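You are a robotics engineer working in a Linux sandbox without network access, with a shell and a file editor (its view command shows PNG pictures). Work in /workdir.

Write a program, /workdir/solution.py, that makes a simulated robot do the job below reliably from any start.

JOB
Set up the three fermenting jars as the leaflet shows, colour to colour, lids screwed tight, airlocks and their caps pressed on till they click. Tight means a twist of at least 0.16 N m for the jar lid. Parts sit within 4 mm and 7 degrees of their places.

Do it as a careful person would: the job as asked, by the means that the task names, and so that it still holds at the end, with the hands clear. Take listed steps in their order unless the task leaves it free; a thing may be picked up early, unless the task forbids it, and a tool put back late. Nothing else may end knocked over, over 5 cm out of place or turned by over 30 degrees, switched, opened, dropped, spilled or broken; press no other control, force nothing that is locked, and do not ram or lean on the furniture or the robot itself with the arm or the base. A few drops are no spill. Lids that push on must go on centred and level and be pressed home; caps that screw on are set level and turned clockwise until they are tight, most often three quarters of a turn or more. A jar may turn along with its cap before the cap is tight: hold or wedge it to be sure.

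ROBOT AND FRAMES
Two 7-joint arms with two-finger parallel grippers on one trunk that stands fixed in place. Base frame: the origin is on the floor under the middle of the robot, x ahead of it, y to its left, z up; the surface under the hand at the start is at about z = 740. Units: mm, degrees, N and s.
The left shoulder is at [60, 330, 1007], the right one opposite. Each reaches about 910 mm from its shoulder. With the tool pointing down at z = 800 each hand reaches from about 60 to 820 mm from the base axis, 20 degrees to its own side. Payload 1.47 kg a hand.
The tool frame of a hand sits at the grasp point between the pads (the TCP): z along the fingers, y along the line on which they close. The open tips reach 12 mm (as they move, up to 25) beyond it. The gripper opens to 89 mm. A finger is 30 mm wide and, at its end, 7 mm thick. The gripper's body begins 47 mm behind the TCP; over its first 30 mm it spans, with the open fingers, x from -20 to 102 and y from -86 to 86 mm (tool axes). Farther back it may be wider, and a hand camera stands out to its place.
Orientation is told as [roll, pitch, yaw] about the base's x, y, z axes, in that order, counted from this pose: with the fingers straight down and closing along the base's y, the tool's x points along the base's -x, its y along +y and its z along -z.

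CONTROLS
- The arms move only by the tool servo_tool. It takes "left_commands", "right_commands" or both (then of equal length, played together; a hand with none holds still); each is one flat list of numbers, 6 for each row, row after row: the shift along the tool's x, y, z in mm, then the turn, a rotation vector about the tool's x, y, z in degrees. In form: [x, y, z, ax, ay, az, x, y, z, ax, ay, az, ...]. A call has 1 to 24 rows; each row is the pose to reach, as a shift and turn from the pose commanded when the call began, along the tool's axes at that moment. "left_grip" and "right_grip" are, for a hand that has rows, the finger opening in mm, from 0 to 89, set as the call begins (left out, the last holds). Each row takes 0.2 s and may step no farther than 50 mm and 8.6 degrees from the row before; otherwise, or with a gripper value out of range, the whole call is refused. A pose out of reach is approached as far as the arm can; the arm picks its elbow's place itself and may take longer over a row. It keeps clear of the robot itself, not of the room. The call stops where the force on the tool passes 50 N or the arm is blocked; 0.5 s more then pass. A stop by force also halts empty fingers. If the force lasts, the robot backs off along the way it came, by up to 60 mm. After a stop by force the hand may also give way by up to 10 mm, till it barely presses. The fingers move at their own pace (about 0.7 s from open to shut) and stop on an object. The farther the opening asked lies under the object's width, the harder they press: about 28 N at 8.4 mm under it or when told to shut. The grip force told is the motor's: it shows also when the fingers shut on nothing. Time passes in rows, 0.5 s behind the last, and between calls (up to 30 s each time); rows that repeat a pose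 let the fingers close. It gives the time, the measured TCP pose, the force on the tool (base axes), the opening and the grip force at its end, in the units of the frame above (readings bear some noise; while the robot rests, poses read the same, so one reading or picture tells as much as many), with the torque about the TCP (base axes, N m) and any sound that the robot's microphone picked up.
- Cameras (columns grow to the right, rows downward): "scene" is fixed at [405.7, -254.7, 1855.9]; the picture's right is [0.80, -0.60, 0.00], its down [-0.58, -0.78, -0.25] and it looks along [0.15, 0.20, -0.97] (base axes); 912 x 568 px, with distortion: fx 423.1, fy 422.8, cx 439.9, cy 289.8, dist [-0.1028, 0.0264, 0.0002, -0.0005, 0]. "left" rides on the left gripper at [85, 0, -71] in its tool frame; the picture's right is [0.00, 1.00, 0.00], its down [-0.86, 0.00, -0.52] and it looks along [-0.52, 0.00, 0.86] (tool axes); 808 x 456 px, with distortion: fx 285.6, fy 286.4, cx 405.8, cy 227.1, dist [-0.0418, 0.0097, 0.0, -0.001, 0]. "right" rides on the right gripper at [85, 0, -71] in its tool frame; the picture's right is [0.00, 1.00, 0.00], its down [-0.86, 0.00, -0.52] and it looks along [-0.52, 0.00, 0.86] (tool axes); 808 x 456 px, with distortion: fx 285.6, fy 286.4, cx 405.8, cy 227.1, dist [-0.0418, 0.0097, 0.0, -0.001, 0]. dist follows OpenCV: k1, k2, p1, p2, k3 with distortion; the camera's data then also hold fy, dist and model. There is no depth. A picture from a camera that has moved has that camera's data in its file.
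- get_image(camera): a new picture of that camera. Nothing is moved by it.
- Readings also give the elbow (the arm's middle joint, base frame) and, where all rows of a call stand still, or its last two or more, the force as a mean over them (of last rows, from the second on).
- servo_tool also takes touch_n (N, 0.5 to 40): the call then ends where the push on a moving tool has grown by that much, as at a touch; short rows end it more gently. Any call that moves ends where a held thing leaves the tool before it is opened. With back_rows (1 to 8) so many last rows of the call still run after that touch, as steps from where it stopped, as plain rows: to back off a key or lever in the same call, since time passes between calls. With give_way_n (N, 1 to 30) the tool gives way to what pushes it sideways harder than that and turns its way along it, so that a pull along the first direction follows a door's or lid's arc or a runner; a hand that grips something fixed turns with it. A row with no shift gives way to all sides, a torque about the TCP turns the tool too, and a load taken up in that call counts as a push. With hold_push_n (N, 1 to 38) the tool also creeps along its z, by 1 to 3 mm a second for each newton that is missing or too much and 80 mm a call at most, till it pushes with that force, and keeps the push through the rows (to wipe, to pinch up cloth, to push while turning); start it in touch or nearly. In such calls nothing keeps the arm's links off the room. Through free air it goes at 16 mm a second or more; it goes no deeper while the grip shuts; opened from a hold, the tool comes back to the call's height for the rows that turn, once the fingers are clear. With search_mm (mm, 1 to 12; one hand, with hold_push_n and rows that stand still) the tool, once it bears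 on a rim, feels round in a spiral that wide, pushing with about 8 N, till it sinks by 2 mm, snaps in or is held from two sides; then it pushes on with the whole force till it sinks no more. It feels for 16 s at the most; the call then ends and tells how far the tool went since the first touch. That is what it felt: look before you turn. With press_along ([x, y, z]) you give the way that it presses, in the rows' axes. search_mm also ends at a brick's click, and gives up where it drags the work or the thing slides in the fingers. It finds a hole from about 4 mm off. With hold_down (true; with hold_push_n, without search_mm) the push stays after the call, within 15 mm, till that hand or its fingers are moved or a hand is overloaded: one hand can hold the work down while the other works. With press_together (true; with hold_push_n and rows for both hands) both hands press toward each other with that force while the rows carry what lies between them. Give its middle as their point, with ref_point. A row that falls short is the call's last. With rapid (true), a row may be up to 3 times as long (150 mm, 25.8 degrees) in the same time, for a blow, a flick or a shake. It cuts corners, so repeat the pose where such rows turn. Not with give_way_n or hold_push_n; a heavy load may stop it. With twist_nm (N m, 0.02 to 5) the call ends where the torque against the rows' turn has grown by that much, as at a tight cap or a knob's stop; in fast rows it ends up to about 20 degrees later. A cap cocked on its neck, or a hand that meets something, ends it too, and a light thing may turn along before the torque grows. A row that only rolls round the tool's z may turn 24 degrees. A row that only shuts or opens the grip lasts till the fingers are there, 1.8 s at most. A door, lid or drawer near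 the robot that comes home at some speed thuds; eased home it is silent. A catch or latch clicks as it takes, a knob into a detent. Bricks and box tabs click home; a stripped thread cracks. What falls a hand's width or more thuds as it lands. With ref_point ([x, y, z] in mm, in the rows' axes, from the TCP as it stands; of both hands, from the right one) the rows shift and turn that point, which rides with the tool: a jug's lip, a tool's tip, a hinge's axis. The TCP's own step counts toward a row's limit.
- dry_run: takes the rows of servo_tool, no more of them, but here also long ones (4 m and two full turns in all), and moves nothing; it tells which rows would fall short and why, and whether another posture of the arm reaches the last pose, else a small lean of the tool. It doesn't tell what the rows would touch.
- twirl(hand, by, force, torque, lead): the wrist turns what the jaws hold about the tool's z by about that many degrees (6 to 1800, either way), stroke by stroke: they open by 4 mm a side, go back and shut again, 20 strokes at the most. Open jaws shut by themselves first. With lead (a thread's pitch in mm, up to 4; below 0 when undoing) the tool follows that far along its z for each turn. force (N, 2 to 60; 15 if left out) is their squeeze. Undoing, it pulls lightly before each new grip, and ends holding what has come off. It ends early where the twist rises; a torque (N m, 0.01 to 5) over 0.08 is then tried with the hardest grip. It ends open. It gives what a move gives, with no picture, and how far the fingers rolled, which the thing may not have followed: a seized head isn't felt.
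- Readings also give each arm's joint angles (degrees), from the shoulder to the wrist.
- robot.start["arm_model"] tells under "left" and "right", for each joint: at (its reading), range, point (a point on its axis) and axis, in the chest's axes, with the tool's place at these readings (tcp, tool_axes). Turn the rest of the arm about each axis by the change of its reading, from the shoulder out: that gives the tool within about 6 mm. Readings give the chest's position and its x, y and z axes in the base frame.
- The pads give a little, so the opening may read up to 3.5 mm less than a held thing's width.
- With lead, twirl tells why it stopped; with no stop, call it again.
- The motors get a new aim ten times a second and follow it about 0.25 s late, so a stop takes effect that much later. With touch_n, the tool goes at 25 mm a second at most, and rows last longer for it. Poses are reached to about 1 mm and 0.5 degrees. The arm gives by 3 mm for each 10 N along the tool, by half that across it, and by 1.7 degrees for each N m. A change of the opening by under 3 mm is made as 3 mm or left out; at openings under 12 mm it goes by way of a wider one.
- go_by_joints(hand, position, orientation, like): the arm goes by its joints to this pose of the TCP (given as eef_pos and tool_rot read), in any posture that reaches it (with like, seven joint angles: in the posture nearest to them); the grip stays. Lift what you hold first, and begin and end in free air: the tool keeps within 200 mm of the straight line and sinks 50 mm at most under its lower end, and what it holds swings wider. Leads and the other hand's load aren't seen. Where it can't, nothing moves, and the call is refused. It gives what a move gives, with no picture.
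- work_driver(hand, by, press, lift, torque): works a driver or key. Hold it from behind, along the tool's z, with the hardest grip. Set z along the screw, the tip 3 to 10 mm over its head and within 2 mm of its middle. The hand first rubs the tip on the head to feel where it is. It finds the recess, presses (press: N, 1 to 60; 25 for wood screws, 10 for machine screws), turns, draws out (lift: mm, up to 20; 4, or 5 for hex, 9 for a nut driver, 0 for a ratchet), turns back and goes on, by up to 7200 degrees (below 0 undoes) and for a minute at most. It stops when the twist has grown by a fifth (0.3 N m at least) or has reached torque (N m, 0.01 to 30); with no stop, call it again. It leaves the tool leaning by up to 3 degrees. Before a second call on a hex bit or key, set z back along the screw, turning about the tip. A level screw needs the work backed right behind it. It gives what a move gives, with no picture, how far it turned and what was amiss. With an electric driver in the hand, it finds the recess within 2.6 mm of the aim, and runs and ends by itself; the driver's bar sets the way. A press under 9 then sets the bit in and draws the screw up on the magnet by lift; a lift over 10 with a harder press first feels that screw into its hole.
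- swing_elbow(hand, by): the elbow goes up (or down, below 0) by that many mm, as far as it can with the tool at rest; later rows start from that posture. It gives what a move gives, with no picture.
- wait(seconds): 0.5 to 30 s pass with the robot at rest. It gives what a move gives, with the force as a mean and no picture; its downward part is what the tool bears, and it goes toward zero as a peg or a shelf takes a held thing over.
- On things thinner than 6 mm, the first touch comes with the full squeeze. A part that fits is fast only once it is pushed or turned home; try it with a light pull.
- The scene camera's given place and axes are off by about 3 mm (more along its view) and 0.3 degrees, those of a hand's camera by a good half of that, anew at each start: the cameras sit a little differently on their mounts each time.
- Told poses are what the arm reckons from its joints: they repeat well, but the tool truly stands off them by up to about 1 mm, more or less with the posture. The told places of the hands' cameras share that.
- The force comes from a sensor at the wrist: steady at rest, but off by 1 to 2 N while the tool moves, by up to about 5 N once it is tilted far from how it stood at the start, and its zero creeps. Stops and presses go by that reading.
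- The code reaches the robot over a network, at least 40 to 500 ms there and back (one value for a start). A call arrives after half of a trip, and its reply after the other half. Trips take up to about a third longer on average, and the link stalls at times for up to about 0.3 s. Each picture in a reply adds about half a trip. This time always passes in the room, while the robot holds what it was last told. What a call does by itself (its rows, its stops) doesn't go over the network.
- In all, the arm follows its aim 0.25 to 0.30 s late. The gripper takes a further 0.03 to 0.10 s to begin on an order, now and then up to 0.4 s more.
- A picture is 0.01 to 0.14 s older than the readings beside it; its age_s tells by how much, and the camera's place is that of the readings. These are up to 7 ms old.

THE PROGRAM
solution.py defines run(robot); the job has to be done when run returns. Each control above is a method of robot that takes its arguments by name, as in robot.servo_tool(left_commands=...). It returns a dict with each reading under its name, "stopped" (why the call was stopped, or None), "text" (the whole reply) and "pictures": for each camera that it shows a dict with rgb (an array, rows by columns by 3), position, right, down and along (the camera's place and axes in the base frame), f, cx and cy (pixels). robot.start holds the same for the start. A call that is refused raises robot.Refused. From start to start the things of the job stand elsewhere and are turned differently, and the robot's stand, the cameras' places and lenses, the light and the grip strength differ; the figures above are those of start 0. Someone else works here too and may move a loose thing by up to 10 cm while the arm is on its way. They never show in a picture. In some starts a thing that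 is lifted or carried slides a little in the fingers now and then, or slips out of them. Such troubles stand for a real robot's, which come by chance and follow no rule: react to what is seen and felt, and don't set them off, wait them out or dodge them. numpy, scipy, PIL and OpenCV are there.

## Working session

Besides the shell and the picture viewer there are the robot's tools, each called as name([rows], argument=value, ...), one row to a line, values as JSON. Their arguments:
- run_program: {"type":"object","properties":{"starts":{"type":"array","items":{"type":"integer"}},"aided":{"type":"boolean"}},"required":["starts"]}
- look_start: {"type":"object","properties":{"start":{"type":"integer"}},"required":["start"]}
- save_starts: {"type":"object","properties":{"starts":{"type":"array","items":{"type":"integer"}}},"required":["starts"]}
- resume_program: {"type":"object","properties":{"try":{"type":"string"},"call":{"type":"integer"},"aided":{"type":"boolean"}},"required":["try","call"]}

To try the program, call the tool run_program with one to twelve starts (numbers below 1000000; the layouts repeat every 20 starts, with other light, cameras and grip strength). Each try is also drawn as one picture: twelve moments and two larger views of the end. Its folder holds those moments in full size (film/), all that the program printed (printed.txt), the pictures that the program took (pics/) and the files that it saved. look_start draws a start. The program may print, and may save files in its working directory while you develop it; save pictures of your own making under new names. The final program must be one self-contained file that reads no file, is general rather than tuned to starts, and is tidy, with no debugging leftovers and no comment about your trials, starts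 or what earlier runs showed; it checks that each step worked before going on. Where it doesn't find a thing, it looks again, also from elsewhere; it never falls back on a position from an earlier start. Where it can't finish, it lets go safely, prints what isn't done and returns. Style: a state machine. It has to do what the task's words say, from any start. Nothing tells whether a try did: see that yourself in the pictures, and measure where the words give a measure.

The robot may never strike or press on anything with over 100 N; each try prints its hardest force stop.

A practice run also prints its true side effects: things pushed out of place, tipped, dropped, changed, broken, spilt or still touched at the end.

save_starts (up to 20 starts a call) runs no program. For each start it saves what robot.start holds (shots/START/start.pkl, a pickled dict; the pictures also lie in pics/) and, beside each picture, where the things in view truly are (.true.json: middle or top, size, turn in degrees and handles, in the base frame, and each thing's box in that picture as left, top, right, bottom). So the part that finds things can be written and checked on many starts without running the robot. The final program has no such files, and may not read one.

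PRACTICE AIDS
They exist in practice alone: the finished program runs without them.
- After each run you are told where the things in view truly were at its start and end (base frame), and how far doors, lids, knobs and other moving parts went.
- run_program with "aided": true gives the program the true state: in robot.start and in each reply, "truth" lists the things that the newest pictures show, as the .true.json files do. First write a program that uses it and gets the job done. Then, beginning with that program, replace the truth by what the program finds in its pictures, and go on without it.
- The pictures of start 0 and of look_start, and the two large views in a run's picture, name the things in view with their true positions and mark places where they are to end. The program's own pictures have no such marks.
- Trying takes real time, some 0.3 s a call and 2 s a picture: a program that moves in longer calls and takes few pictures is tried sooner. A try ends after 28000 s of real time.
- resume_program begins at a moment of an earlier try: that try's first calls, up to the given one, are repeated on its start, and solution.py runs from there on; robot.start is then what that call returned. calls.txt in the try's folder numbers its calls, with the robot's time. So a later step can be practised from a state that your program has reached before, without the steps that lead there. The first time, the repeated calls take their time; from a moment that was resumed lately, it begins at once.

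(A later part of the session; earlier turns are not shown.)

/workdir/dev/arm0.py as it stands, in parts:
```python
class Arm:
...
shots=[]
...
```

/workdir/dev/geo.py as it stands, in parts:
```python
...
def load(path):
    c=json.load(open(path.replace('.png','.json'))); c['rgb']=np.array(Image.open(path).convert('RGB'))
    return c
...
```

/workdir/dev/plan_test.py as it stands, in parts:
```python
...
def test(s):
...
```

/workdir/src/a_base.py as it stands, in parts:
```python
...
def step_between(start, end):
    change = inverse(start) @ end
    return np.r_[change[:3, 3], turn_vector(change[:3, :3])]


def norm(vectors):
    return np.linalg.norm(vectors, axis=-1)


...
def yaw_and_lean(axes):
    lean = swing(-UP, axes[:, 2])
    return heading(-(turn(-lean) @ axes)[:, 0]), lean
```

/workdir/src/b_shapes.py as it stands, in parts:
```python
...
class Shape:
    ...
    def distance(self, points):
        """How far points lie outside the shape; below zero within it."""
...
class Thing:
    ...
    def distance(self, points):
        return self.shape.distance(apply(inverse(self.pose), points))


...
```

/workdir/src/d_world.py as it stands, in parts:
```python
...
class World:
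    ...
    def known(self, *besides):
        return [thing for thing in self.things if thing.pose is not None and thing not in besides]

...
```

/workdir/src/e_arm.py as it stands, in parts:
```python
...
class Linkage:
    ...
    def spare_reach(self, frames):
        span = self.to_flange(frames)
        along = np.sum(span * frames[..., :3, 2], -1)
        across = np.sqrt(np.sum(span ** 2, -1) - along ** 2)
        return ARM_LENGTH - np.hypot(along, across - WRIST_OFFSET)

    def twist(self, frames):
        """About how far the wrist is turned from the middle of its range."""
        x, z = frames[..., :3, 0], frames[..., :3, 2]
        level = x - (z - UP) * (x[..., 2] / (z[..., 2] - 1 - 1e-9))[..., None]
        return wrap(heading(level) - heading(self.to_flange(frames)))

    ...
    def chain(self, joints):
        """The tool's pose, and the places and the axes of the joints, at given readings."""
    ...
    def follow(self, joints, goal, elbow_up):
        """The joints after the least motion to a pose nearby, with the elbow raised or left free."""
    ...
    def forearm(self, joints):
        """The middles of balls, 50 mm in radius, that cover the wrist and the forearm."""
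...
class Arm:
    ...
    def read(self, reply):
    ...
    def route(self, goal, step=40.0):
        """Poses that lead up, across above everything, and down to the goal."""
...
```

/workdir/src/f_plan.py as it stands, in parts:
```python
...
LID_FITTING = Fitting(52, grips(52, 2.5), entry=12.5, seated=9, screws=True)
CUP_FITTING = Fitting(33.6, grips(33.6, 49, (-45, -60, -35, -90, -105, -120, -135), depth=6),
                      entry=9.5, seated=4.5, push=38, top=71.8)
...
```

```bash
cd /workdir; sed -i 's/(-45, -60, -35, -90, -105, -120, -135)/(-45, -60, -35, -90, -105, 90, 105, 120, 135)/' src/f_plan.py; cat > /tmp/d2.py <<'E'
__name__='x'; exec(open('/workdir/dev/plan_test.py').read())
def why(self,goal):
    joints=self.joints; R=self.route(goal)
    for i,frame in enumerate(R):
        joints=self.linkage.follow(joints,frame,True); miss=step_between(self.linkage.chain(joints)[0],frame)
        low,high=self.linkage.limits
        if norm(miss)>8 or np.any(joints<low+8) or np.any(joints>high-8): return f'{i}/{len(R)} miss {miss} j {joints} at {frame[:3,3]} spare {self.linkage.spare_reach(frame):.0f}'
        b=np.array(self.linkage.forearm(joints))
        for t in self.world.known():
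            if t.distance(b).min()<50: return f'{i}/{len(R)} {t.name}'
    return 'low'
old=Arm.reaches
def reaches(self,goal):
    r=old(self,goal)
    if not r: print('   no',self.side,goal[:3,3],'psi %.0f'%self.linkage.twist(goal),yaw_and_lean(goal[:3,:3])[1],why(self,goal))
    return r
Arm.reaches=reaches
for s in map(int,sys.argv[1:]): test(s)
E
OMP_NUM_THREADS=1 python3 /tmp/d2.py 0 2 6 1 3 5 8| cut -c1-260
```

```text
   no left [354.93 392.64 770.13] psi 10 [ 12.68 -43.18   0.  ] 16/28 miss [ 0.02  0.02  0.08  0.02 -0.   -0.  ] j [ -3.16 -29.74   3.49 173.77 -34.96  10.57 -23.06] at [394.25 318.25 861.7 ] spare 486
   no left [352.93 392.05 767.65] psi 13 [ 15.5  -52.77   0.  ] 15/29 miss [ 0.03  0.03  0.1   0.02 -0.   -0.  ] j [ -1.13 -31.58   3.51 173.04 -42.39  11.52 -25.73] at [399.29 306.23 874.41] spare 486
   no left [358.62 393.72 773.08] psi 7 [  8.45 -28.78   0.  ] 19/28 miss [ 0.01  0.01  0.03  0.01 -0.   -0.  ] j [ -6.11 -24.72   2.95 173.73 -21.61  10.01 -17.15] at [385.19 341.37 836.81] spare 480
   no left [454.93 392.64 770.13] psi 13 [ 12.68 -43.18   0.  ] 26/28 miss [-0.   -0.01  0.02 -0.   -0.   -0.  ] j [ -25.27    3.9    16.67  153.1  -163.52   22.51  169.39] at [454.93 392.64 784.34] spare 449
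   no left [452.93 392.05 767.65] psi 15 [ 15.5  -52.77   0.  ] 27/29 miss [ 0. -0.  0. -0. -0.  0.] j [  -6.78    3.53    1.16  160.33 -165.98   39.25  175.2 ] at [452.93 392.05 785.32] spare 445
   no left [354.93 207.36 770.13] psi 14 [-12.68 -43.18   0.  ] 14/24 miss [ 0.03  0.03  0.01  0.02 -0.02 -0.  ] j [ 14.86 -22.79   7.01 173.71  -4.26  -0.28 -47.02] at [391.86 201.95 856.99] spare 477
   no left [352.93 207.95 767.65] psi 17 [-15.5  -52.77   0.  ] 13/25 miss [ 0.04  0.02  0.01  0.02 -0.03 -0.  ] j [ 14.88 -25.11   6.64 173.94  -4.6   -0.92 -58.25] at [398.   201.22 871.93] spare 478
   no left [358.62 206.28 773.08] psi 10 [ -8.45 -28.78   0.  ] 18/24 miss [ 0.02  0.06  0.02  0.03 -0.01 -0.  ] j [ 11.61 -15.44  11.28 174.21  -3.35  -3.68 -18.31] at [376.44 203.76 818.79] spare 480
0 jar:l0/0.0 jar:l0/0.2 jar:l15/1.1 weig:l0/0.0 weig:l0/0.2 weig:r0/0.0 lid:l0/0.1 lid:l15/0.8 lid:l15/0.8 airl>:l0/6.5 airl:l45/2.9 airl>:r0/7.3 airl:r45/3.1 airl>:r0/6.6 airl:r45/3.1 bell:r0/0.3 bell:r0/0.0 bell:r30/1.5 cap:r0/0.4 cap:r0/0.2 cap:r0/0.1 slat:
2 jar:l0/0.2 jar:l0/0.7 jar:r15/0.8 weig:l0/0.2 weig:l45/3.2 weig:r15/0.4 lid:l0/0.5 lid:r15/0.6 lid:r0/0.1 airl:r60/4.3 airl:r45/3.0 airl>:r0/7.1 airl:r45/3.4 bell:r0/0.1 bell:r0/0.1 bell:r0/0.0 cap:r0/0.1 cap:r30/2.2 cap:r0/0.2 slat:l30/3.0 tamp:r0/0.1
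   no right [470.04  10.28 797.74] psi 28 [ 0. -0.  0.] 10/17 miss [ 0.01  0.05  0.08  0.02 -0.   -0.  ] j [ 170.66  -14.83 -134.24  117.18  -13.26   53.07  -54.12] at [474.16 -51.74 888.75] spare 206
   no right [ 554.06 -180.63  891.12] psi -51 [34.02 29.46 -0.  ] 19/32 miss [ 0.01  0.04  0.02  0.01 -0.01  0.  ] j [ 169.06  -17.96 -161.37  101.77   17.99   77.82  -35.61] at [ 528.35 -196.26  933.  ] spare 148
   no right [ 757.98 -299.46  775.57] psi 5 [-0.  0.  0.] 12/27 miss [-0.01  0.02  0.06  0.01  0.   -0.  ] j [ 168.46  -23.15 -158.15   92.98   -9.24   65.65  -73.79] at [ 633.1  -264.1   939.06] spare 117
   no right [ 753.21 -300.06  774.94] psi 5 [  1.84 -14.89   0.  ] 14/28 miss [-0.01  0.02  0.05  0.01  0.   -0.  ] j [ 167.31  -19.94 -159.11  100.5    -8.8    51.65  -60.53] at [ 652.82 -270.9   935.77] spare 142
   no right [ 757.39 -294.69  774.94] psi -1 [-14.89  -1.84   0.  ] 11/28 miss [-0.    0.02  0.06  0.01  0.   -0.  ] j [ 167.77  -21.4  -153.43   94.53  -18.23   67.96  -73.57] at [ 621.45 -258.5   949.16] spare 123
   no right [ 758.57 -304.23  774.94] psi 10 [14.89  1.84 -0.  ] 13/27 miss [-0.03  0.01  0.05  0.01  0.   -0.  ] j [ 169.23  -25.86 -163.31   90.72    1.71   64.78  -75.51] at [ 644.79 -270.1   926.48] spare 109
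   no right [ 748.77 -300.61  773.08] psi 6 [  3.69 -29.77   0.  ] 17/28 miss [-0.02  0.02  0.04  0.01  0.   -0.  ] j [ 167.64  -18.38 -162.11  108.66   -8.11   31.49  -40.65] at [ 682.95 -281.03  931.24] spare 172
   no right [460.09 199.9  770.13] psi 93 [34.01 29.47 -0.  ] 6/14 miss [-0.06 -0.02  0.11  0.02  0.01  0.  ] j [ 170.6   -27.97 -132.73  104.45    6.94   58.83 -120.29] at [470.68  23.98 901.08] spare 156
   no right [460.02 199.87 770.13] psi 58 [44.54  6.4  -0.  ] 8/15 miss [-0.08 -0.02  0.09  0.01  0.01  0.  ] j [ 174.13  -24.21 -133.32  118.08   19.53   31.01 -103.12] at [467.86  69.97 876.46] spare 212
   no right [560.02 199.87 770.13] psi 64 [44.54  6.4  -0.  ] 7/16 miss [-0.06 -0.02  0.1   0.02  0.01  0.  ] j [ 172.11  -27.01 -135.93  105.69   10.14   43.34 -105.35] at [531.36  37.5  911.66] spare 161
   no right [559.95 199.88 770.13] psi 24 [ 40.93 -18.69   0.  ] 9/20 miss [-0.04  0.01  0.08  0.01  0.01 -0.  ] j [ 171.08  -17.64 -134.66  118.7     3.56   26.11  -82.97] at [529.29  26.04 917.72] spare 212
   no right [451.49 209.82 775.57] psi 77 [ 0. -0.  0.] 5/14 miss [-0.01  0.03  0.12  0.02  0.01 -0.  ] j [ 169.66  -19.74 -125.99  109.24  -18.38   60.13 -104.06] at [468.49  -6.24 918.93] spare 176
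   no right [454.63 206.19 774.94] psi 83 [11.34  9.82 -0.  ] 6/14 miss [-0.02  0.01  0.12  0.02  0.01 -0.  ] j [ 176.14  -23.66 -132.16  104.9   -10.     58.99 -104.74] at [467.49  27.65 911.86] spare 158
   no right [447.85 206.68 774.94] psi 75 [  9.82 -11.34   0.  ] 6/14 miss [-0.01  0.03  0.12  0.02  0.01 -0.  ] j [ 171.7   -16.78 -126.72  115.24  -18.81   47.09  -96.65] at [463.54  27.94 913.9 ] spare 200
   no right [458.15 212.87 775.57] psi 44 [ 0. -0.  0.] 5/14 miss [-0.    0.04  0.12  0.02  0.01 -0.  ] j [ 171.6   -19.92 -128.05  108.42  -18.02   60.21  -88.11] at [471.82  -4.72 918.61] spare 173
   no right [458.83 208.11 774.94] psi 49 [14.85  2.13 -0.  ] 6/14 miss [-0.02  0.02  0.11  0.02  0.   -0.  ] j [ 174.23  -20.49 -131.1   109.94  -10.09   51.86  -85.71] at [469.94  28.77 911.31] spare 177
   no right [453.39 212.18 774.94] psi 40 [  2.13 -14.85   0.  ] 6/14 miss [ 0.01  0.03  0.11  0.02  0.   -0.  ] j [ 178.29  -18.19 -131.2   112.32  -24.56   50.79  -72.59] at [466.77  31.15 911.18] spare 189
   no right [447.53 203.66 775.57] psi 110 [ 0. -0.  0.] 6/15 miss [-0.01  0.02  0.12  0.01  0.01 -0.  ] j [ 177.93  -22.39 -130.47  105.01  -19.27   61.4  -115.74] at [463.35  26.18 918.59] spare 160
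   no right [452.14 202.31 774.94] psi 115 [ 4.23 14.39 -0.  ] 5/15 miss [-0.03  0.02  0.13  0.02  0.02 -0.  ] j [ 168.43  -22.76 -125.63  103.45  -13.01   67.49 -125.12] at [468.82 -10.   933.09] spare 153
   no right [446.17 199.05 774.94] psi 112 [14.39 -4.23  0.  ] 7/15 miss [-0.02  0.01  0.12  0.01  0.01 -0.  ] j [ 177.06  -20.   -130.25  111.01  -13.85   47.66 -116.59] at [459.28  58.6  915.77] spare 182
   no right [452.14 202.31 774.94] psi -65 [ 4.23 14.39 -0.  ] 10/29 miss [ 0.01  0.07  0.07  0.02 -0.01 -0.  ] j [ 168.31  -14.31 -132.13  109.02   -6.34   65.18  -61.52] at [471.91 -49.31 937.14] spare 173
   no right [465.4  211.83 775.57] psi 12 [-0. -0.  0.] 7/18 miss [-0.    0.04  0.1   0.02  0.   -0.  ] j [ 175.8   -18.83 -133.17  107.89  -15.79   59.91  -73.62] at [475.45  -5.24 918.93] spare 170
   no right [463.4  207.45 774.94] psi 14 [13.64 -6.23  0.  ] 8/18 miss [-0.01  0.04  0.1   0.02 -0.   -0.  ] j [ 174.27  -16.27 -132.09  113.82  -11.38   47.89  -68.26] at [473.07  19.44 915.43] spare 192
   no right [461.03 213.82 774.94] psi 6 [ -6.23 -13.64   0.  ] 7/18 miss [ 0.02  0.05  0.1   0.02 -0.   -0.  ] j [ 174.94  -16.43 -130.22  111.38  -23.31   57.11  -66.85] at [473.26  -4.24 921.5 ] spare 185
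   no right [469.77 209.83 774.94] psi 18 [ 6.23 13.64 -0.  ] 6/18 miss [-0.02  0.05  0.1   0.02  0.   -0.  ] j [ 167.71  -19.04 -129.33  106.87   -9.83   64.27  -88.17] at [478.62 -33.24 928.13] spare 165
   no right [470.86 176.23 770.13] psi 79 [40.93 18.69 -0.  ] 7/14 miss [-0.08 -0.02  0.1   0.02  0.01  0.  ] j [ 173.12  -26.92 -133.64  107.07   17.45   48.51 -108.33] at [474.85  67.54 910.88] spare 167
   no right [471.72 174.34 767.65] psi 82 [50.03 22.85 -0.  ] 8/16 miss [-0.1  -0.02  0.09  0.02  0.01  0.  ] j [ 172.57  -27.74 -134.82  106.63   28.55   49.83 -115.86] at [475.16  75.18 919.24] spare 168
   no right [447.53 196.34 775.57] psi 143 [ 0.  0. -0.] 6/15 miss [-0.02  0.02  0.12  0.01  0.02 -0.01] j [ 175.73  -22.45 -128.48  105.68  -19.91   61.38 -134.68] at [463.35  21.91 918.59] spare 163
   no right [448.88 191.73 774.94] psi 148 [14.39  4.23 -0.  ] 6/14 miss [-0.02 -0.01  0.13  0.01  0.02 -0.  ] j [ 172.18  -23.   -126.82  108.31  -12.02   53.66 -141.22] at [462.2   41.17 914.71] spare 171
   no right [447.53 196.34 775.57] psi -37 [ 0. -0.  0.] 9/24 miss [ 0.02  0.06  0.09  0.02 -0.   -0.  ] j [ 169.39  -14.33 -129.92  113.37  -12.94   57.96  -60.11] at [468.24 -32.01 918.26] spare 191
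   no right [446.17 200.95 774.94] psi 138 [-14.39  -4.23   0.  ] 5/14 miss [-0.02  0.04  0.12  0.01  0.02 -0.01] j [ 172.95  -21.37 -125.55  106.02  -25.89   67.34 -130.76] at [465.84 -10.68 924.57] spare 166
   no right [452.14 197.69 774.94] psi 146 [-4.23 14.39  0.  ] 5/15 miss [-0.03  0.02  0.13  0.01  0.02 -0.01] j [ 171.56  -24.77 -126.75  100.63  -17.12   71.72 -138.38] at [468.82 -12.3  930.71] spare 144
   no right [452.14 197.69 774.94] psi -34 [-4.23 14.39  0.  ] 8/24 miss [ 0.    0.07  0.08  0.02 -0.   -0.  ] j [ 170.07  -16.48 -132.17  107.3   -10.77   67.64  -71.1 ] at [471.85 -50.49 931.88] spare 167
   no right [448.88 191.73 774.94] psi -32 [14.39  4.23 -0.  ] 10/24 miss [ 0.01  0.06  0.09  0.02 -0.01 -0.  ] j [ 169.91  -14.39 -131.89  114.86   -4.57   52.83  -58.65] at [467.19 -15.29 913.04] spare 196
   no right [446.17 200.95 774.94] psi -42 [-14.39  -4.23   0.  ] 8/24 miss [ 0.02  0.07  0.09  0.02 -0.   -0.  ] j [ 167.89  -14.08 -127.33  112.19  -18.91   62.97  -63.9 ] at [469.41 -49.15 926.73] spare 187
   no right [470.94 207.03 775.57] psi -20 [-0. -0.  0.] 8/22 miss [ 0.01  0.06  0.09  0.02 -0.   -0.  ] j [ 170.98  -15.76 -131.32  110.06  -13.62   60.07  -68.28] at [478.95 -29.1  927.32] spare 178
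   no right [456.28 174.13 770.13] psi 40 [44.54 -6.4   0.  ] 10/18 miss [-0.07  0.02  0.1   0.01  0.01 -0.  ] j [ 167.61  -15.76 -125.18  124.94   24.1    22.78  -89.86] at [464.07  68.42 913.62] spare 242
   no right [470.86 176.23 770.13] psi 79 [40.93 18.69 -0.  ] 7/14 miss [-0.08 -0.02  0.1   0.02  0.01  0.  ] j [ 173.12  -26.92 -133.64  107.07   17.45   48.51 -108.33] at [474.85  67.54 910.88] spare 167
   no right [471.72 174.34 767.65] psi 82 [50.03 22.85 -0.  ] 8/16 miss [-0.1  -0.02  0.09  0.02  0.01  0.  ] j [ 172.57  -27.74 -134.82  106.63   28.55   49.83 -115.86] at [475.16  75.18 919.24] spare 168
   no right [ 666.12 -473.01  787.19] psi 13 [ 0. -0.  0.] 16/25 miss [-0.02  0.01  0.05  0.01  0.   -0.  ] j [ 165.27  -24.14 -171.52  105.02   -4.44   51.14  -56.71] at [ 613.44 -399.89  851.77] spare 158
   no right [ 666.12 -473.01  787.19] psi -2 [ 0. -0.  0.] 16/27 miss [-0.02  0.01  0.05  0.01  0.   -0.  ] j [ 162.45  -21.43 -167.09  107.35   -5.96   51.84  -54.33] at [ 603.6  -386.23  863.39] spare 167
   no right [ 666.12 -473.01  787.19] psi 28 [ 0. -0.  0.] 15/23 miss [-0.03  0.    0.05  0.01  0.   -0.  ] j [ 164.29  -25.23 -170.86  104.14   -5.     51.    -64.3 ] at [ 616.86 -404.64  847.73] spare 155
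   no right [ 829.25 -429.61  769.61] psi -8 [ -3.88 -14.49   0.  ] 13/28 miss [-0.02 -0.    0.06  0.01  0.   -0.  ] j [ 168.03  -25.05 -165.36   99.36  -10.94   49.27  -71.3 ] at [ 663.74 -329.79  891.17] spare 138
   no right [ 829.29 -429.35  769.61] psi 8 [ -0. -15.   0.] 13/26 miss [-0.03 -0.01  0.06  0.01  0.   -0.  ] j [ 169.3   -27.91 -168.35   97.4    -7.28   46.96  -75.38] at [ 678.02 -338.25  877.46] spare 131
   no right [ 829.15 -429.86  769.61] psi -25 [ -7.5  -12.99   0.  ] 14/30 miss [-0.02 -0.    0.05  0.01  0.   -0.  ] j [ 170.66  -24.63 -167.55   97.72  -11.73   52.07  -62.94] at [ 663.25 -329.66  901.15] spare 133
   no right [ 829.25 -429.08  769.61] psi 24 [  3.88 -14.49   0.  ] 13/24 miss [-0.03 -0.02  0.06  0.01  0.01 -0.  ] j [ 170.14  -31.24 -170.92   93.31   -2.69   47.06  -80.33] at [ 694.74 -348.17  870.46] spare 117
   no right [ 825.02 -428.48  770.83] psi -9 [ -7.77 -28.98   0.  ] 14/28 miss [-0.02 -0.01  0.05  0.01  0.   -0.  ] j [ 168.12  -23.22 -166.65  107.14  -16.5    35.04  -59.7 ] at [ 674.12 -336.84  880.17] spare 167
   no right [ 824.91 -429.35  770.83] psi 9 [ -0. -30.   0.] 14/26 miss [-0.03 -0.01  0.05  0.01  0.01 -0.  ] j [ 167.77  -25.74 -168.41  105.99   -8.22   30.94  -68.17] at [ 689.14 -346.53  870.36] spare 162
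   no right [ 825.02 -430.22  770.83] psi 27 [  7.76 -28.98   0.  ] 14/24 miss [-0.04 -0.01  0.05  0.01  0.01 -0.  ] j [ 167.38  -29.67 -169.94  102.2     3.02   30.04  -79.42] at [ 706.93 -357.9   858.85] spare 148
   no right [ 825.36 -427.66  770.83] psi -27 [-15.   -25.98   0.  ] 14/30 miss [-0.01 -0.    0.05  0.01  0.   -0.  ] j [ 167.96  -21.34 -164.11  106.2   -21.14   41.77  -54.78] at [ 661.29 -328.52  895.41] spare 165
   no right [ 825.36 -431.03  770.83] psi 44 [ 15.   -25.98   0.  ] 13/22 miss [-0.05 -0.02  0.05  0.01  0.01 -0.  ] j [ 164.25  -32.17 -167.74   98.3     9.24   34.18  -93.19] at [ 712.07 -361.45  855.65] spare 135
   no right [ 825.89 -426.97  770.83] psi -44 [-21.21 -21.21   0.  ] 14/32 miss [-0.01  0.    0.05  0.01  0.   -0.  ] j [ 168.84  -20.68 -162.85  104.32  -22.92   48.47  -52.47] at [ 650.21 -321.33  905.59] spare 158
   no right [ 825.89 -431.72  770.83] psi 61 [ 21.21 -21.21   0.  ] 13/20 miss [-0.06 -0.04  0.06  0.01  0.01  0.  ] j [ 165.34  -39.74 -171.58   87.21   18.75   41.53 -102.13] at [ 736.31 -376.61  840.16] spare 100
   no right [ 825.89 -426.97  770.83] psi 136 [-21.21 -21.21   0.  ] 9/14 miss [ 0.04 -0.02  0.07 -0.    0.01 -0.01] j [ 171.43  -43.99 -170.01   80.51  -36.22   42.46 -120.68] at [ 769.16 -392.86  844.17] spare 84
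   no right [ 475.53 -143.05  922.82] psi 25 [-24.83  16.82   0.  ] 12/19 miss [ 0.03  0.06  0.03  0.01 -0.01 -0.  ] j [ 171.43  -15.44 -140.21  102.94  -18.49   85.8   -53.73] at [ 478.3  -165.07  949.91] spare 153
   no right [ 476.19 -143.64  922.82] psi 13 [-19.64  22.68   0.  ] 12/20 miss [ 0.02  0.06  0.03  0.01 -0.01 -0.  ] j [ 170.49  -15.77 -142.05  101.45  -13.76   86.62  -52.43] at [ 479.13 -168.48  952.7 ] spare 146
   no right [ 607.69 -192.25  811.39] psi -30 [ 4.92 14.18 -0.  ] 15/30 miss [ 0.01  0.04  0.03  0.01 -0.   -0.  ] j [ 167.79  -16.38 -152.24   98.77   -2.67   74.04  -46.06] at [ 557.91 -204.49  957.58] spare 136
   no right [ 611.09 -193.43  809.9 ] psi -27 [ 9.82 28.35 -0.  ] 13/30 miss [-0.    0.04  0.03  0.01 -0.   -0.  ] j [ 168.25  -19.71 -153.49   92.82   -0.15   82.45  -62.34] at [ 550.62 -207.33  964.83] spare 116
   no right [695.63  30.48 861.57] psi 1 [  7.52 -12.98   0.  ] 9/22 miss [-0.01  0.03  0.08  0.01  0.   -0.  ] j [ 169.04  -18.95 -141.35  102.26  -13.42   56.19  -76.35] at [ 585.56 -101.93  949.22] spare 149
   no right [696.25  29.67 861.57] psi 17 [ 10.62 -10.59   0.  ] 9/20 miss [-0.01  0.02  0.08  0.01  0.   -0.  ] j [ 172.68  -21.57 -144.65   99.15  -11.64   55.94  -77.77] at [596.42 -89.68 944.86] spare 138
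   no right [695.24  31.42 861.57] psi -16 [  3.9  -14.48   0.  ] 10/24 miss [-0.    0.03  0.07  0.01  0.   -0.  ] j [ 172.08  -18.63 -143.98  102.16  -14.7    56.26  -67.64] at [ 585.81 -100.96  947.95] spare 149
   no right [697.06  29.05 861.57] psi 33 [13.   -7.48  0.  ] 8/18 miss [-0.02  0.02  0.09  0.01  0.   -0.  ] j [ 170.83  -23.01 -142.71   97.49  -10.85   57.65  -86.11] at [597.5  -89.23 946.01] spare 132
   no right [695.1   32.43 861.57] psi -32 [  0.02 -15.     0.  ] 10/26 miss [ 0.    0.04  0.07  0.01 -0.   -0.  ] j [ 170.07  -17.36 -142.08  103.6   -16.03   57.49  -66.63] at [ 577.72 -110.22  948.76] spare 154
   no right [698.    28.66 861.57] psi 50 [14.49 -3.86  0.  ] 7/16 miss [-0.02  0.01  0.09  0.01  0.01 -0.  ] j [ 169.51  -24.95 -140.92   95.05  -10.74   60.22  -93.93] at [598.83 -88.45 947.26] spare 124
6 jar:l0/0.6 jar:l0/0.4 jar:r0/0.1 weig:l45/3.4 weig:l30/1.9 weig:r0/0.2 lid:l0/0.8 lid:l0/0.5 lid:l0/0.4 airl:r45/2.9 airl>:r45/10.5(2s) airl:l45/3.4 airl>:r0/7.2(6s) airl:l45/3.6 bell:r0/0.0 bell:r0/0.0 bell:r0/0.2 cap:r0/0.1 cap:r30/2.4 cap:r0/0.1 !!NONE sl
1 jar:r0/0.2 jar:l0/0.4 jar:l30/1.4 weig:l15/0.8 weig:l0/0.4 weig:r0/0.1 lid:l15/0.9 lid:r15/0.4 lid:l0/0.2 airl:r60/3.5 airl:r45/3.1 airl:r45/3.3 bell:r15/0.5 bell:r15/0.4 bell:r30/1.3 cap:r0/0.1 cap:r0/0.1 cap:r0/0.1 slat:r15/1.0 tamp:r0/0.1
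   no right [362.89 -19.75 770.13] psi 6 [ 34.01 -29.47   0.  ] 18/20 miss [-0.12  0.01  0.1   0.01  0.01 -0.  ] j [ 170.39  -32.15 -121.75  162.89   20.4   -49.99  -36.23] at [362.89 -19.75 802.08] spare 427
   no right [361.53 -21.32 767.65] psi 6 [ 41.57 -36.02   0.  ] 17/20 miss [-0.16 -0.01  0.08  0.01  0.01 -0.  ] j [ 171.51  -33.67 -128.29  165.75    8.74  -59.84  -38.25] at [365.49 -28.28 816.97] spare 437
3 jar:l0/0.0 jar:l0/0.0 jar:l15/0.4 weig:l0/0.0 weig:l0/0.0 weig:l0/0.0 lid:l0/0.1 lid:l15/0.4 lid:l0/0.1 airl:r45/3.5 airl>:r0/7.9 airl:l45/2.9 airl>:r0/6.6 airl:r60/3.2 bell:r15/1.0 bell:r45/3.3 bell:r0/0.1 cap:r15/1.1 cap:r15/0.7 cap:r0/0.3 slat:l30/3.9 tam
5 jar:r15/0.6 jar:l15/1.0 jar:l30/3.0 weig:r0/0.0 weig:r0/0.3 weig:r0/0.6 lid:l0/0.6 lid:r15/0.5 lid:r0/0.5 airl:r45/3.0 airl>:r0/7.0 airl:r45/3.4 airl:r45/3.1 bell:r0/0.0 bell:r0/0.0 bell:r0/0.7 cap:r0/0.2 cap:r0/0.1 cap:r0/0.2 slat:r15/1.0 tamp:r0/0.1
   no right [ 364.14 -345.3   770.13] psi 142 [39.44 21.67 -0.  ] 12/14 miss [-0.06  0.02  0.06  0.01  0.02  0.  ] j [  16.03   18.91  -38.64  133.38   37.28   76.84 -167.75] at [ 364.14 -345.3   798.26] spare 288
   no right [ 365.14 -347.12  767.65] psi 145 [48.2  26.49 -0.  ] 9/14 miss [-0.12  0.02  0.05  0.01  0.03  0.01] j [  31.59   16.01  -56.79  128.83   36.73   91.51 -169.97] at [ 368.58 -336.21  870.06] spare 268
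8 jar:r15/0.4 jar:l0/0.2 jar:l0/0.4 weig:l0/0.0 weig:l0/0.2 weig:l0/0.4 lid:l0/0.1 lid:l30/3.0 lid:l0/0.6 airl:r45/3.4 airl:r45/3.1 airl:r60/3.4 bell:r0/0.0 bell:r15/0.3 bell:r0/0.2 cap:r30/1.4 cap:r0/0.1 cap:r15/0.5 slat:l15/0.8 tamp:r0/0.1
```

```bash
cd /workdir; python3 - <<'E'
import pickle,numpy as np
for s in range(20):
    d=pickle.load(open(f'shots/{s}/start.pkl','rb'))
    print(s,*[str(np.round(d[h+k]).astype(int).tolist()) for h in ('left','right') for k in ('_eef_pos','_joint angles')])
for s in (1,6):
    d=pickle.load(open(f'runs/010_start{s}/shots.pkl','rb'))
    for q in d['shots'][2:]: print(s,q['side'],q['at'][:3,3].round(),np.round(q['joints']),q['elbow'])
E
```

```text
0 [461, 192, 993] [38, -10, -18, 123, -3, 67, -158] [409, -217, 1094] [80, -34, -44, 116, -23, 90, -139]
1 [424, 184, 1019] [39, -17, -15, 125, -5, 71, -154] [419, -195, 1041] [82, -31, -48, 122, -23, 80, -138]
2 [432, 166, 1006] [39, -14, -14, 124, -4, 69, -153] [422, -190, 1015] [81, -29, -50, 126, -23, 75, -139]
3 [460, 253, 987] [80, -28, -59, 126, -25, 71, -148] [437, -154, 1068] [86, -22, -51, 113, -17, 81, -140]
4 [431, 168, 1072] [39, -15, -14, 115, -4, 80, -153] [417, -201, 1055] [81, -32, -47, 121, -23, 83, -139]
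5 [423, 189, 1060] [39, -18, -15, 119, -5, 78, -154] [429, -174, 1074] [84, -26, -49, 115, -19, 84, -140]
6 [434, 162, 1051] [40, -14, -14, 117, -4, 76, -153] [486, -222, 1003] [102, -37, -71, 117, -35, 79, -137]
7 [409, 217, 1024] [38, -23, -17, 129, -7, 73, -156] [446, -121, 1040] [43, -8, -13, 113, -2, 74, -150]
8 [371, 126, 1073] [61, -23, -22, 120, -8, 81, -138] [403, -227, 1088] [78, -36, -43, 118, -24, 90, -139]
9 [415, 205, 1039] [38, -21, -16, 125, -6, 75, -155] [369, -131, 1085] [60, -24, -22, 119, -8, 83, -139]
10 [416, 203, 1023] [38, -20, -16, 127, -6, 72, -155] [438, -149, 1013] [83, -19, -51, 121, -15, 72, -142]
11 [453, 92, 1005] [28, -3, 3, 114, 0, 69, -149] [406, -222, 1028] [78, -37, -47, 128, -27, 80, -138]
12 [443, 133, 1039] [49, -10, -20, 115, -4, 74, -150] [399, -234, 1094] [77, -38, -43, 118, -24, 91, -139]
13 [426, 184, 1050] [39, -17, -15, 120, -5, 77, -154] [474, -261, 1014] [92, -39, -65, 119, -35, 81, -141]
14 [392, 246, 1094] [60, -33, -33, 120, -17, 88, -148] [384, -77, 1067] [44, -13, -5, 114, -1, 79, -141]
15 [441, 224, 1076] [65, -22, -40, 115, -14, 82, -151] [425, -184, 1014] [82, -28, -50, 125, -22, 75, -139]
16 [414, 206, 1062] [38, -21, -15, 121, -6, 79, -156] [427, -179, 1020] [82, -26, -50, 124, -21, 75, -139]
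17 [456, 263, 994] [78, -30, -58, 126, -26, 73, -148] [372, -124, 1094] [60, -22, -21, 116, -8, 84, -139]
18 [392, 246, 1076] [35, -28, -16, 124, -7, 83, -158] [439, -150, 1002] [83, -19, -52, 122, -16, 70, -142]
19 [408, 219, 1095] [67, -29, -37, 117, -17, 87, -145] [380, -95, 1080] [46, -16, -8, 115, -2, 81, -142]
1 left [ 681.  329. 1000.] [ 18.  33. -27.  70.  14.  81. -98.] [255.9, 292.0, 1228.0]
1 left [ 620.   80. 1000.] [ 39.  30. -22.  73.  11.  79. -72.] [219.0, 226.1, 1235.9]
1 left [ 600.   50. 1000.] [ 62.  36. -52.  74.  28.  82. 102.] [190.9, 173.0, 1222.9]
1 left [ 680.  330. 1000.] [ 33.  40. -54.  69.  32.  85.  74.] [263.0, 250.0, 1210.0]
1 left [ 450.  250. 1000.] [ 64. -23. -46. 127. -17.  70.  26.] [59.1, 416.9, 1292.1]
1 left [572. -86. 900.] [  44.   42.   -8.   68.    6.   70. -123.] [233.0, 171.0, 1189.1]
1 left [572. -86. 900.] [ 57.  45. -30.  67.  22.  73. -11.] [213.1, 142.1, 1180.2]
1 left [572. -86. 900.] [ 67.  52. -50.  66.  38.  77. 102.] [195.0, 113.9, 1160.9]
1 right [ 680. -431. 1000.] [  12.   37.  -35.   66.   20.   83. -109.] [271.1, -314.0, 1216.1]
1 right [ 620.  -80. 1000.] [ 45.  32. -31.  73.  16.  80. -74.] [215.1, -213.2, 1233.1]
1 right [ 599.  -51. 1000.] [ 66.  41. -61.  74.  35.  85.  98.] [187.0, -156.9, 1213.2]
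1 right [ 680. -451. 1000.] [ 21.  46. -59.  63.  38.  89.  61.] [289.9, -289.0, 1192.0]
1 right [ 450. -330. 1000.] [ 64. -31. -53. 127. -25.  74.  22.] [42.8, -457.9, 1275.1]
1 right [ 590. -100.  900.] [ 74.  45. -68.  94.  44.  72.  93.] [168.1, -130.0, 1200.2]
1 right [ 590. -100.  900.] [ 61.  32. -47.  95.  26.  64. -16.] [183.1, -183.9, 1234.9]
1 right [ 590. -100.  900.] [  47.   26.  -28.   96.   14.   61. -129.] [195.9, -222.1, 1248.9]
6 left [ 680.  329. 1000.] [ 18.  33. -27.  70.  14.  81. -98.] [254.8, 292.1, 1228.0]
6 left [ 620.   79. 1000.] [ 40.  30. -22.  73.  11.  79. -72.] [218.1, 224.9, 1236.1]
6 left [ 600.   50. 1000.] [ 62.  37. -53.  74.  29.  83. 101.] [191.0, 171.1, 1222.0]
6 left [ 679.  330. 1000.] [ 32.  40. -53.  69.  31.  85.  74.] [262.1, 251.9, 1211.1]
6 left [ 450.  250. 1000.] [ 64. -23. -46. 127. -17.  70.  26.] [58.9, 419.0, 1291.0]
6 left [ 475. -140.  899.] [  52.   34.   -4.   81.    3.   65. -122.] [192.0, 169.0, 1220.0]
6 left [ 475. -140.  900.] [ 66.  36. -24.  81.  15.  66.  -9.] [166.1, 145.9, 1215.0]
6 left [ 475. -140.  899.] [ 79.  43. -45.  79.  30.  71. 103.] [139.1, 114.8, 1196.9]
6 right [ 681. -430. 1002.] [  18.   39.  -46.   66.   27.   85. -113.] [275.1, -299.1, 1209.9]
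6 right [ 619.  -79. 1001.] [ 54.  35. -46.  72.  25.  82. -79.] [207.0, -190.1, 1225.1]
6 right [ 599.  -49. 1001.] [ 70.  48. -74.  73.  45.  89.  94.] [183.9, -133.0, 1192.9]
6 right [ 680. -449. 1002.] [ 24.  50. -67.  63.  45.  92.  58.] [294.9, -278.0, 1181.9]
6 right [ 450. -329. 1001.] [ 114.   33. -125.  127.   28.   75.  -24.] [44.9, -192.0, 1270.0]
6 right [ 475. -140.  901.] [104.  56. -97. 122.  57.  77.  79.] [52.2, -86.1, 1176.9]
6 right [ 475. -140.  900.] [107.  30. -90. 124.  35.  60. -26.] [67.0, -173.1, 1260.1]
6 right [ 475. -140.  901.] [  95.    6.  -72.  126.    7.   52. -126.] [105.1, -278.0, 1297.1]
```

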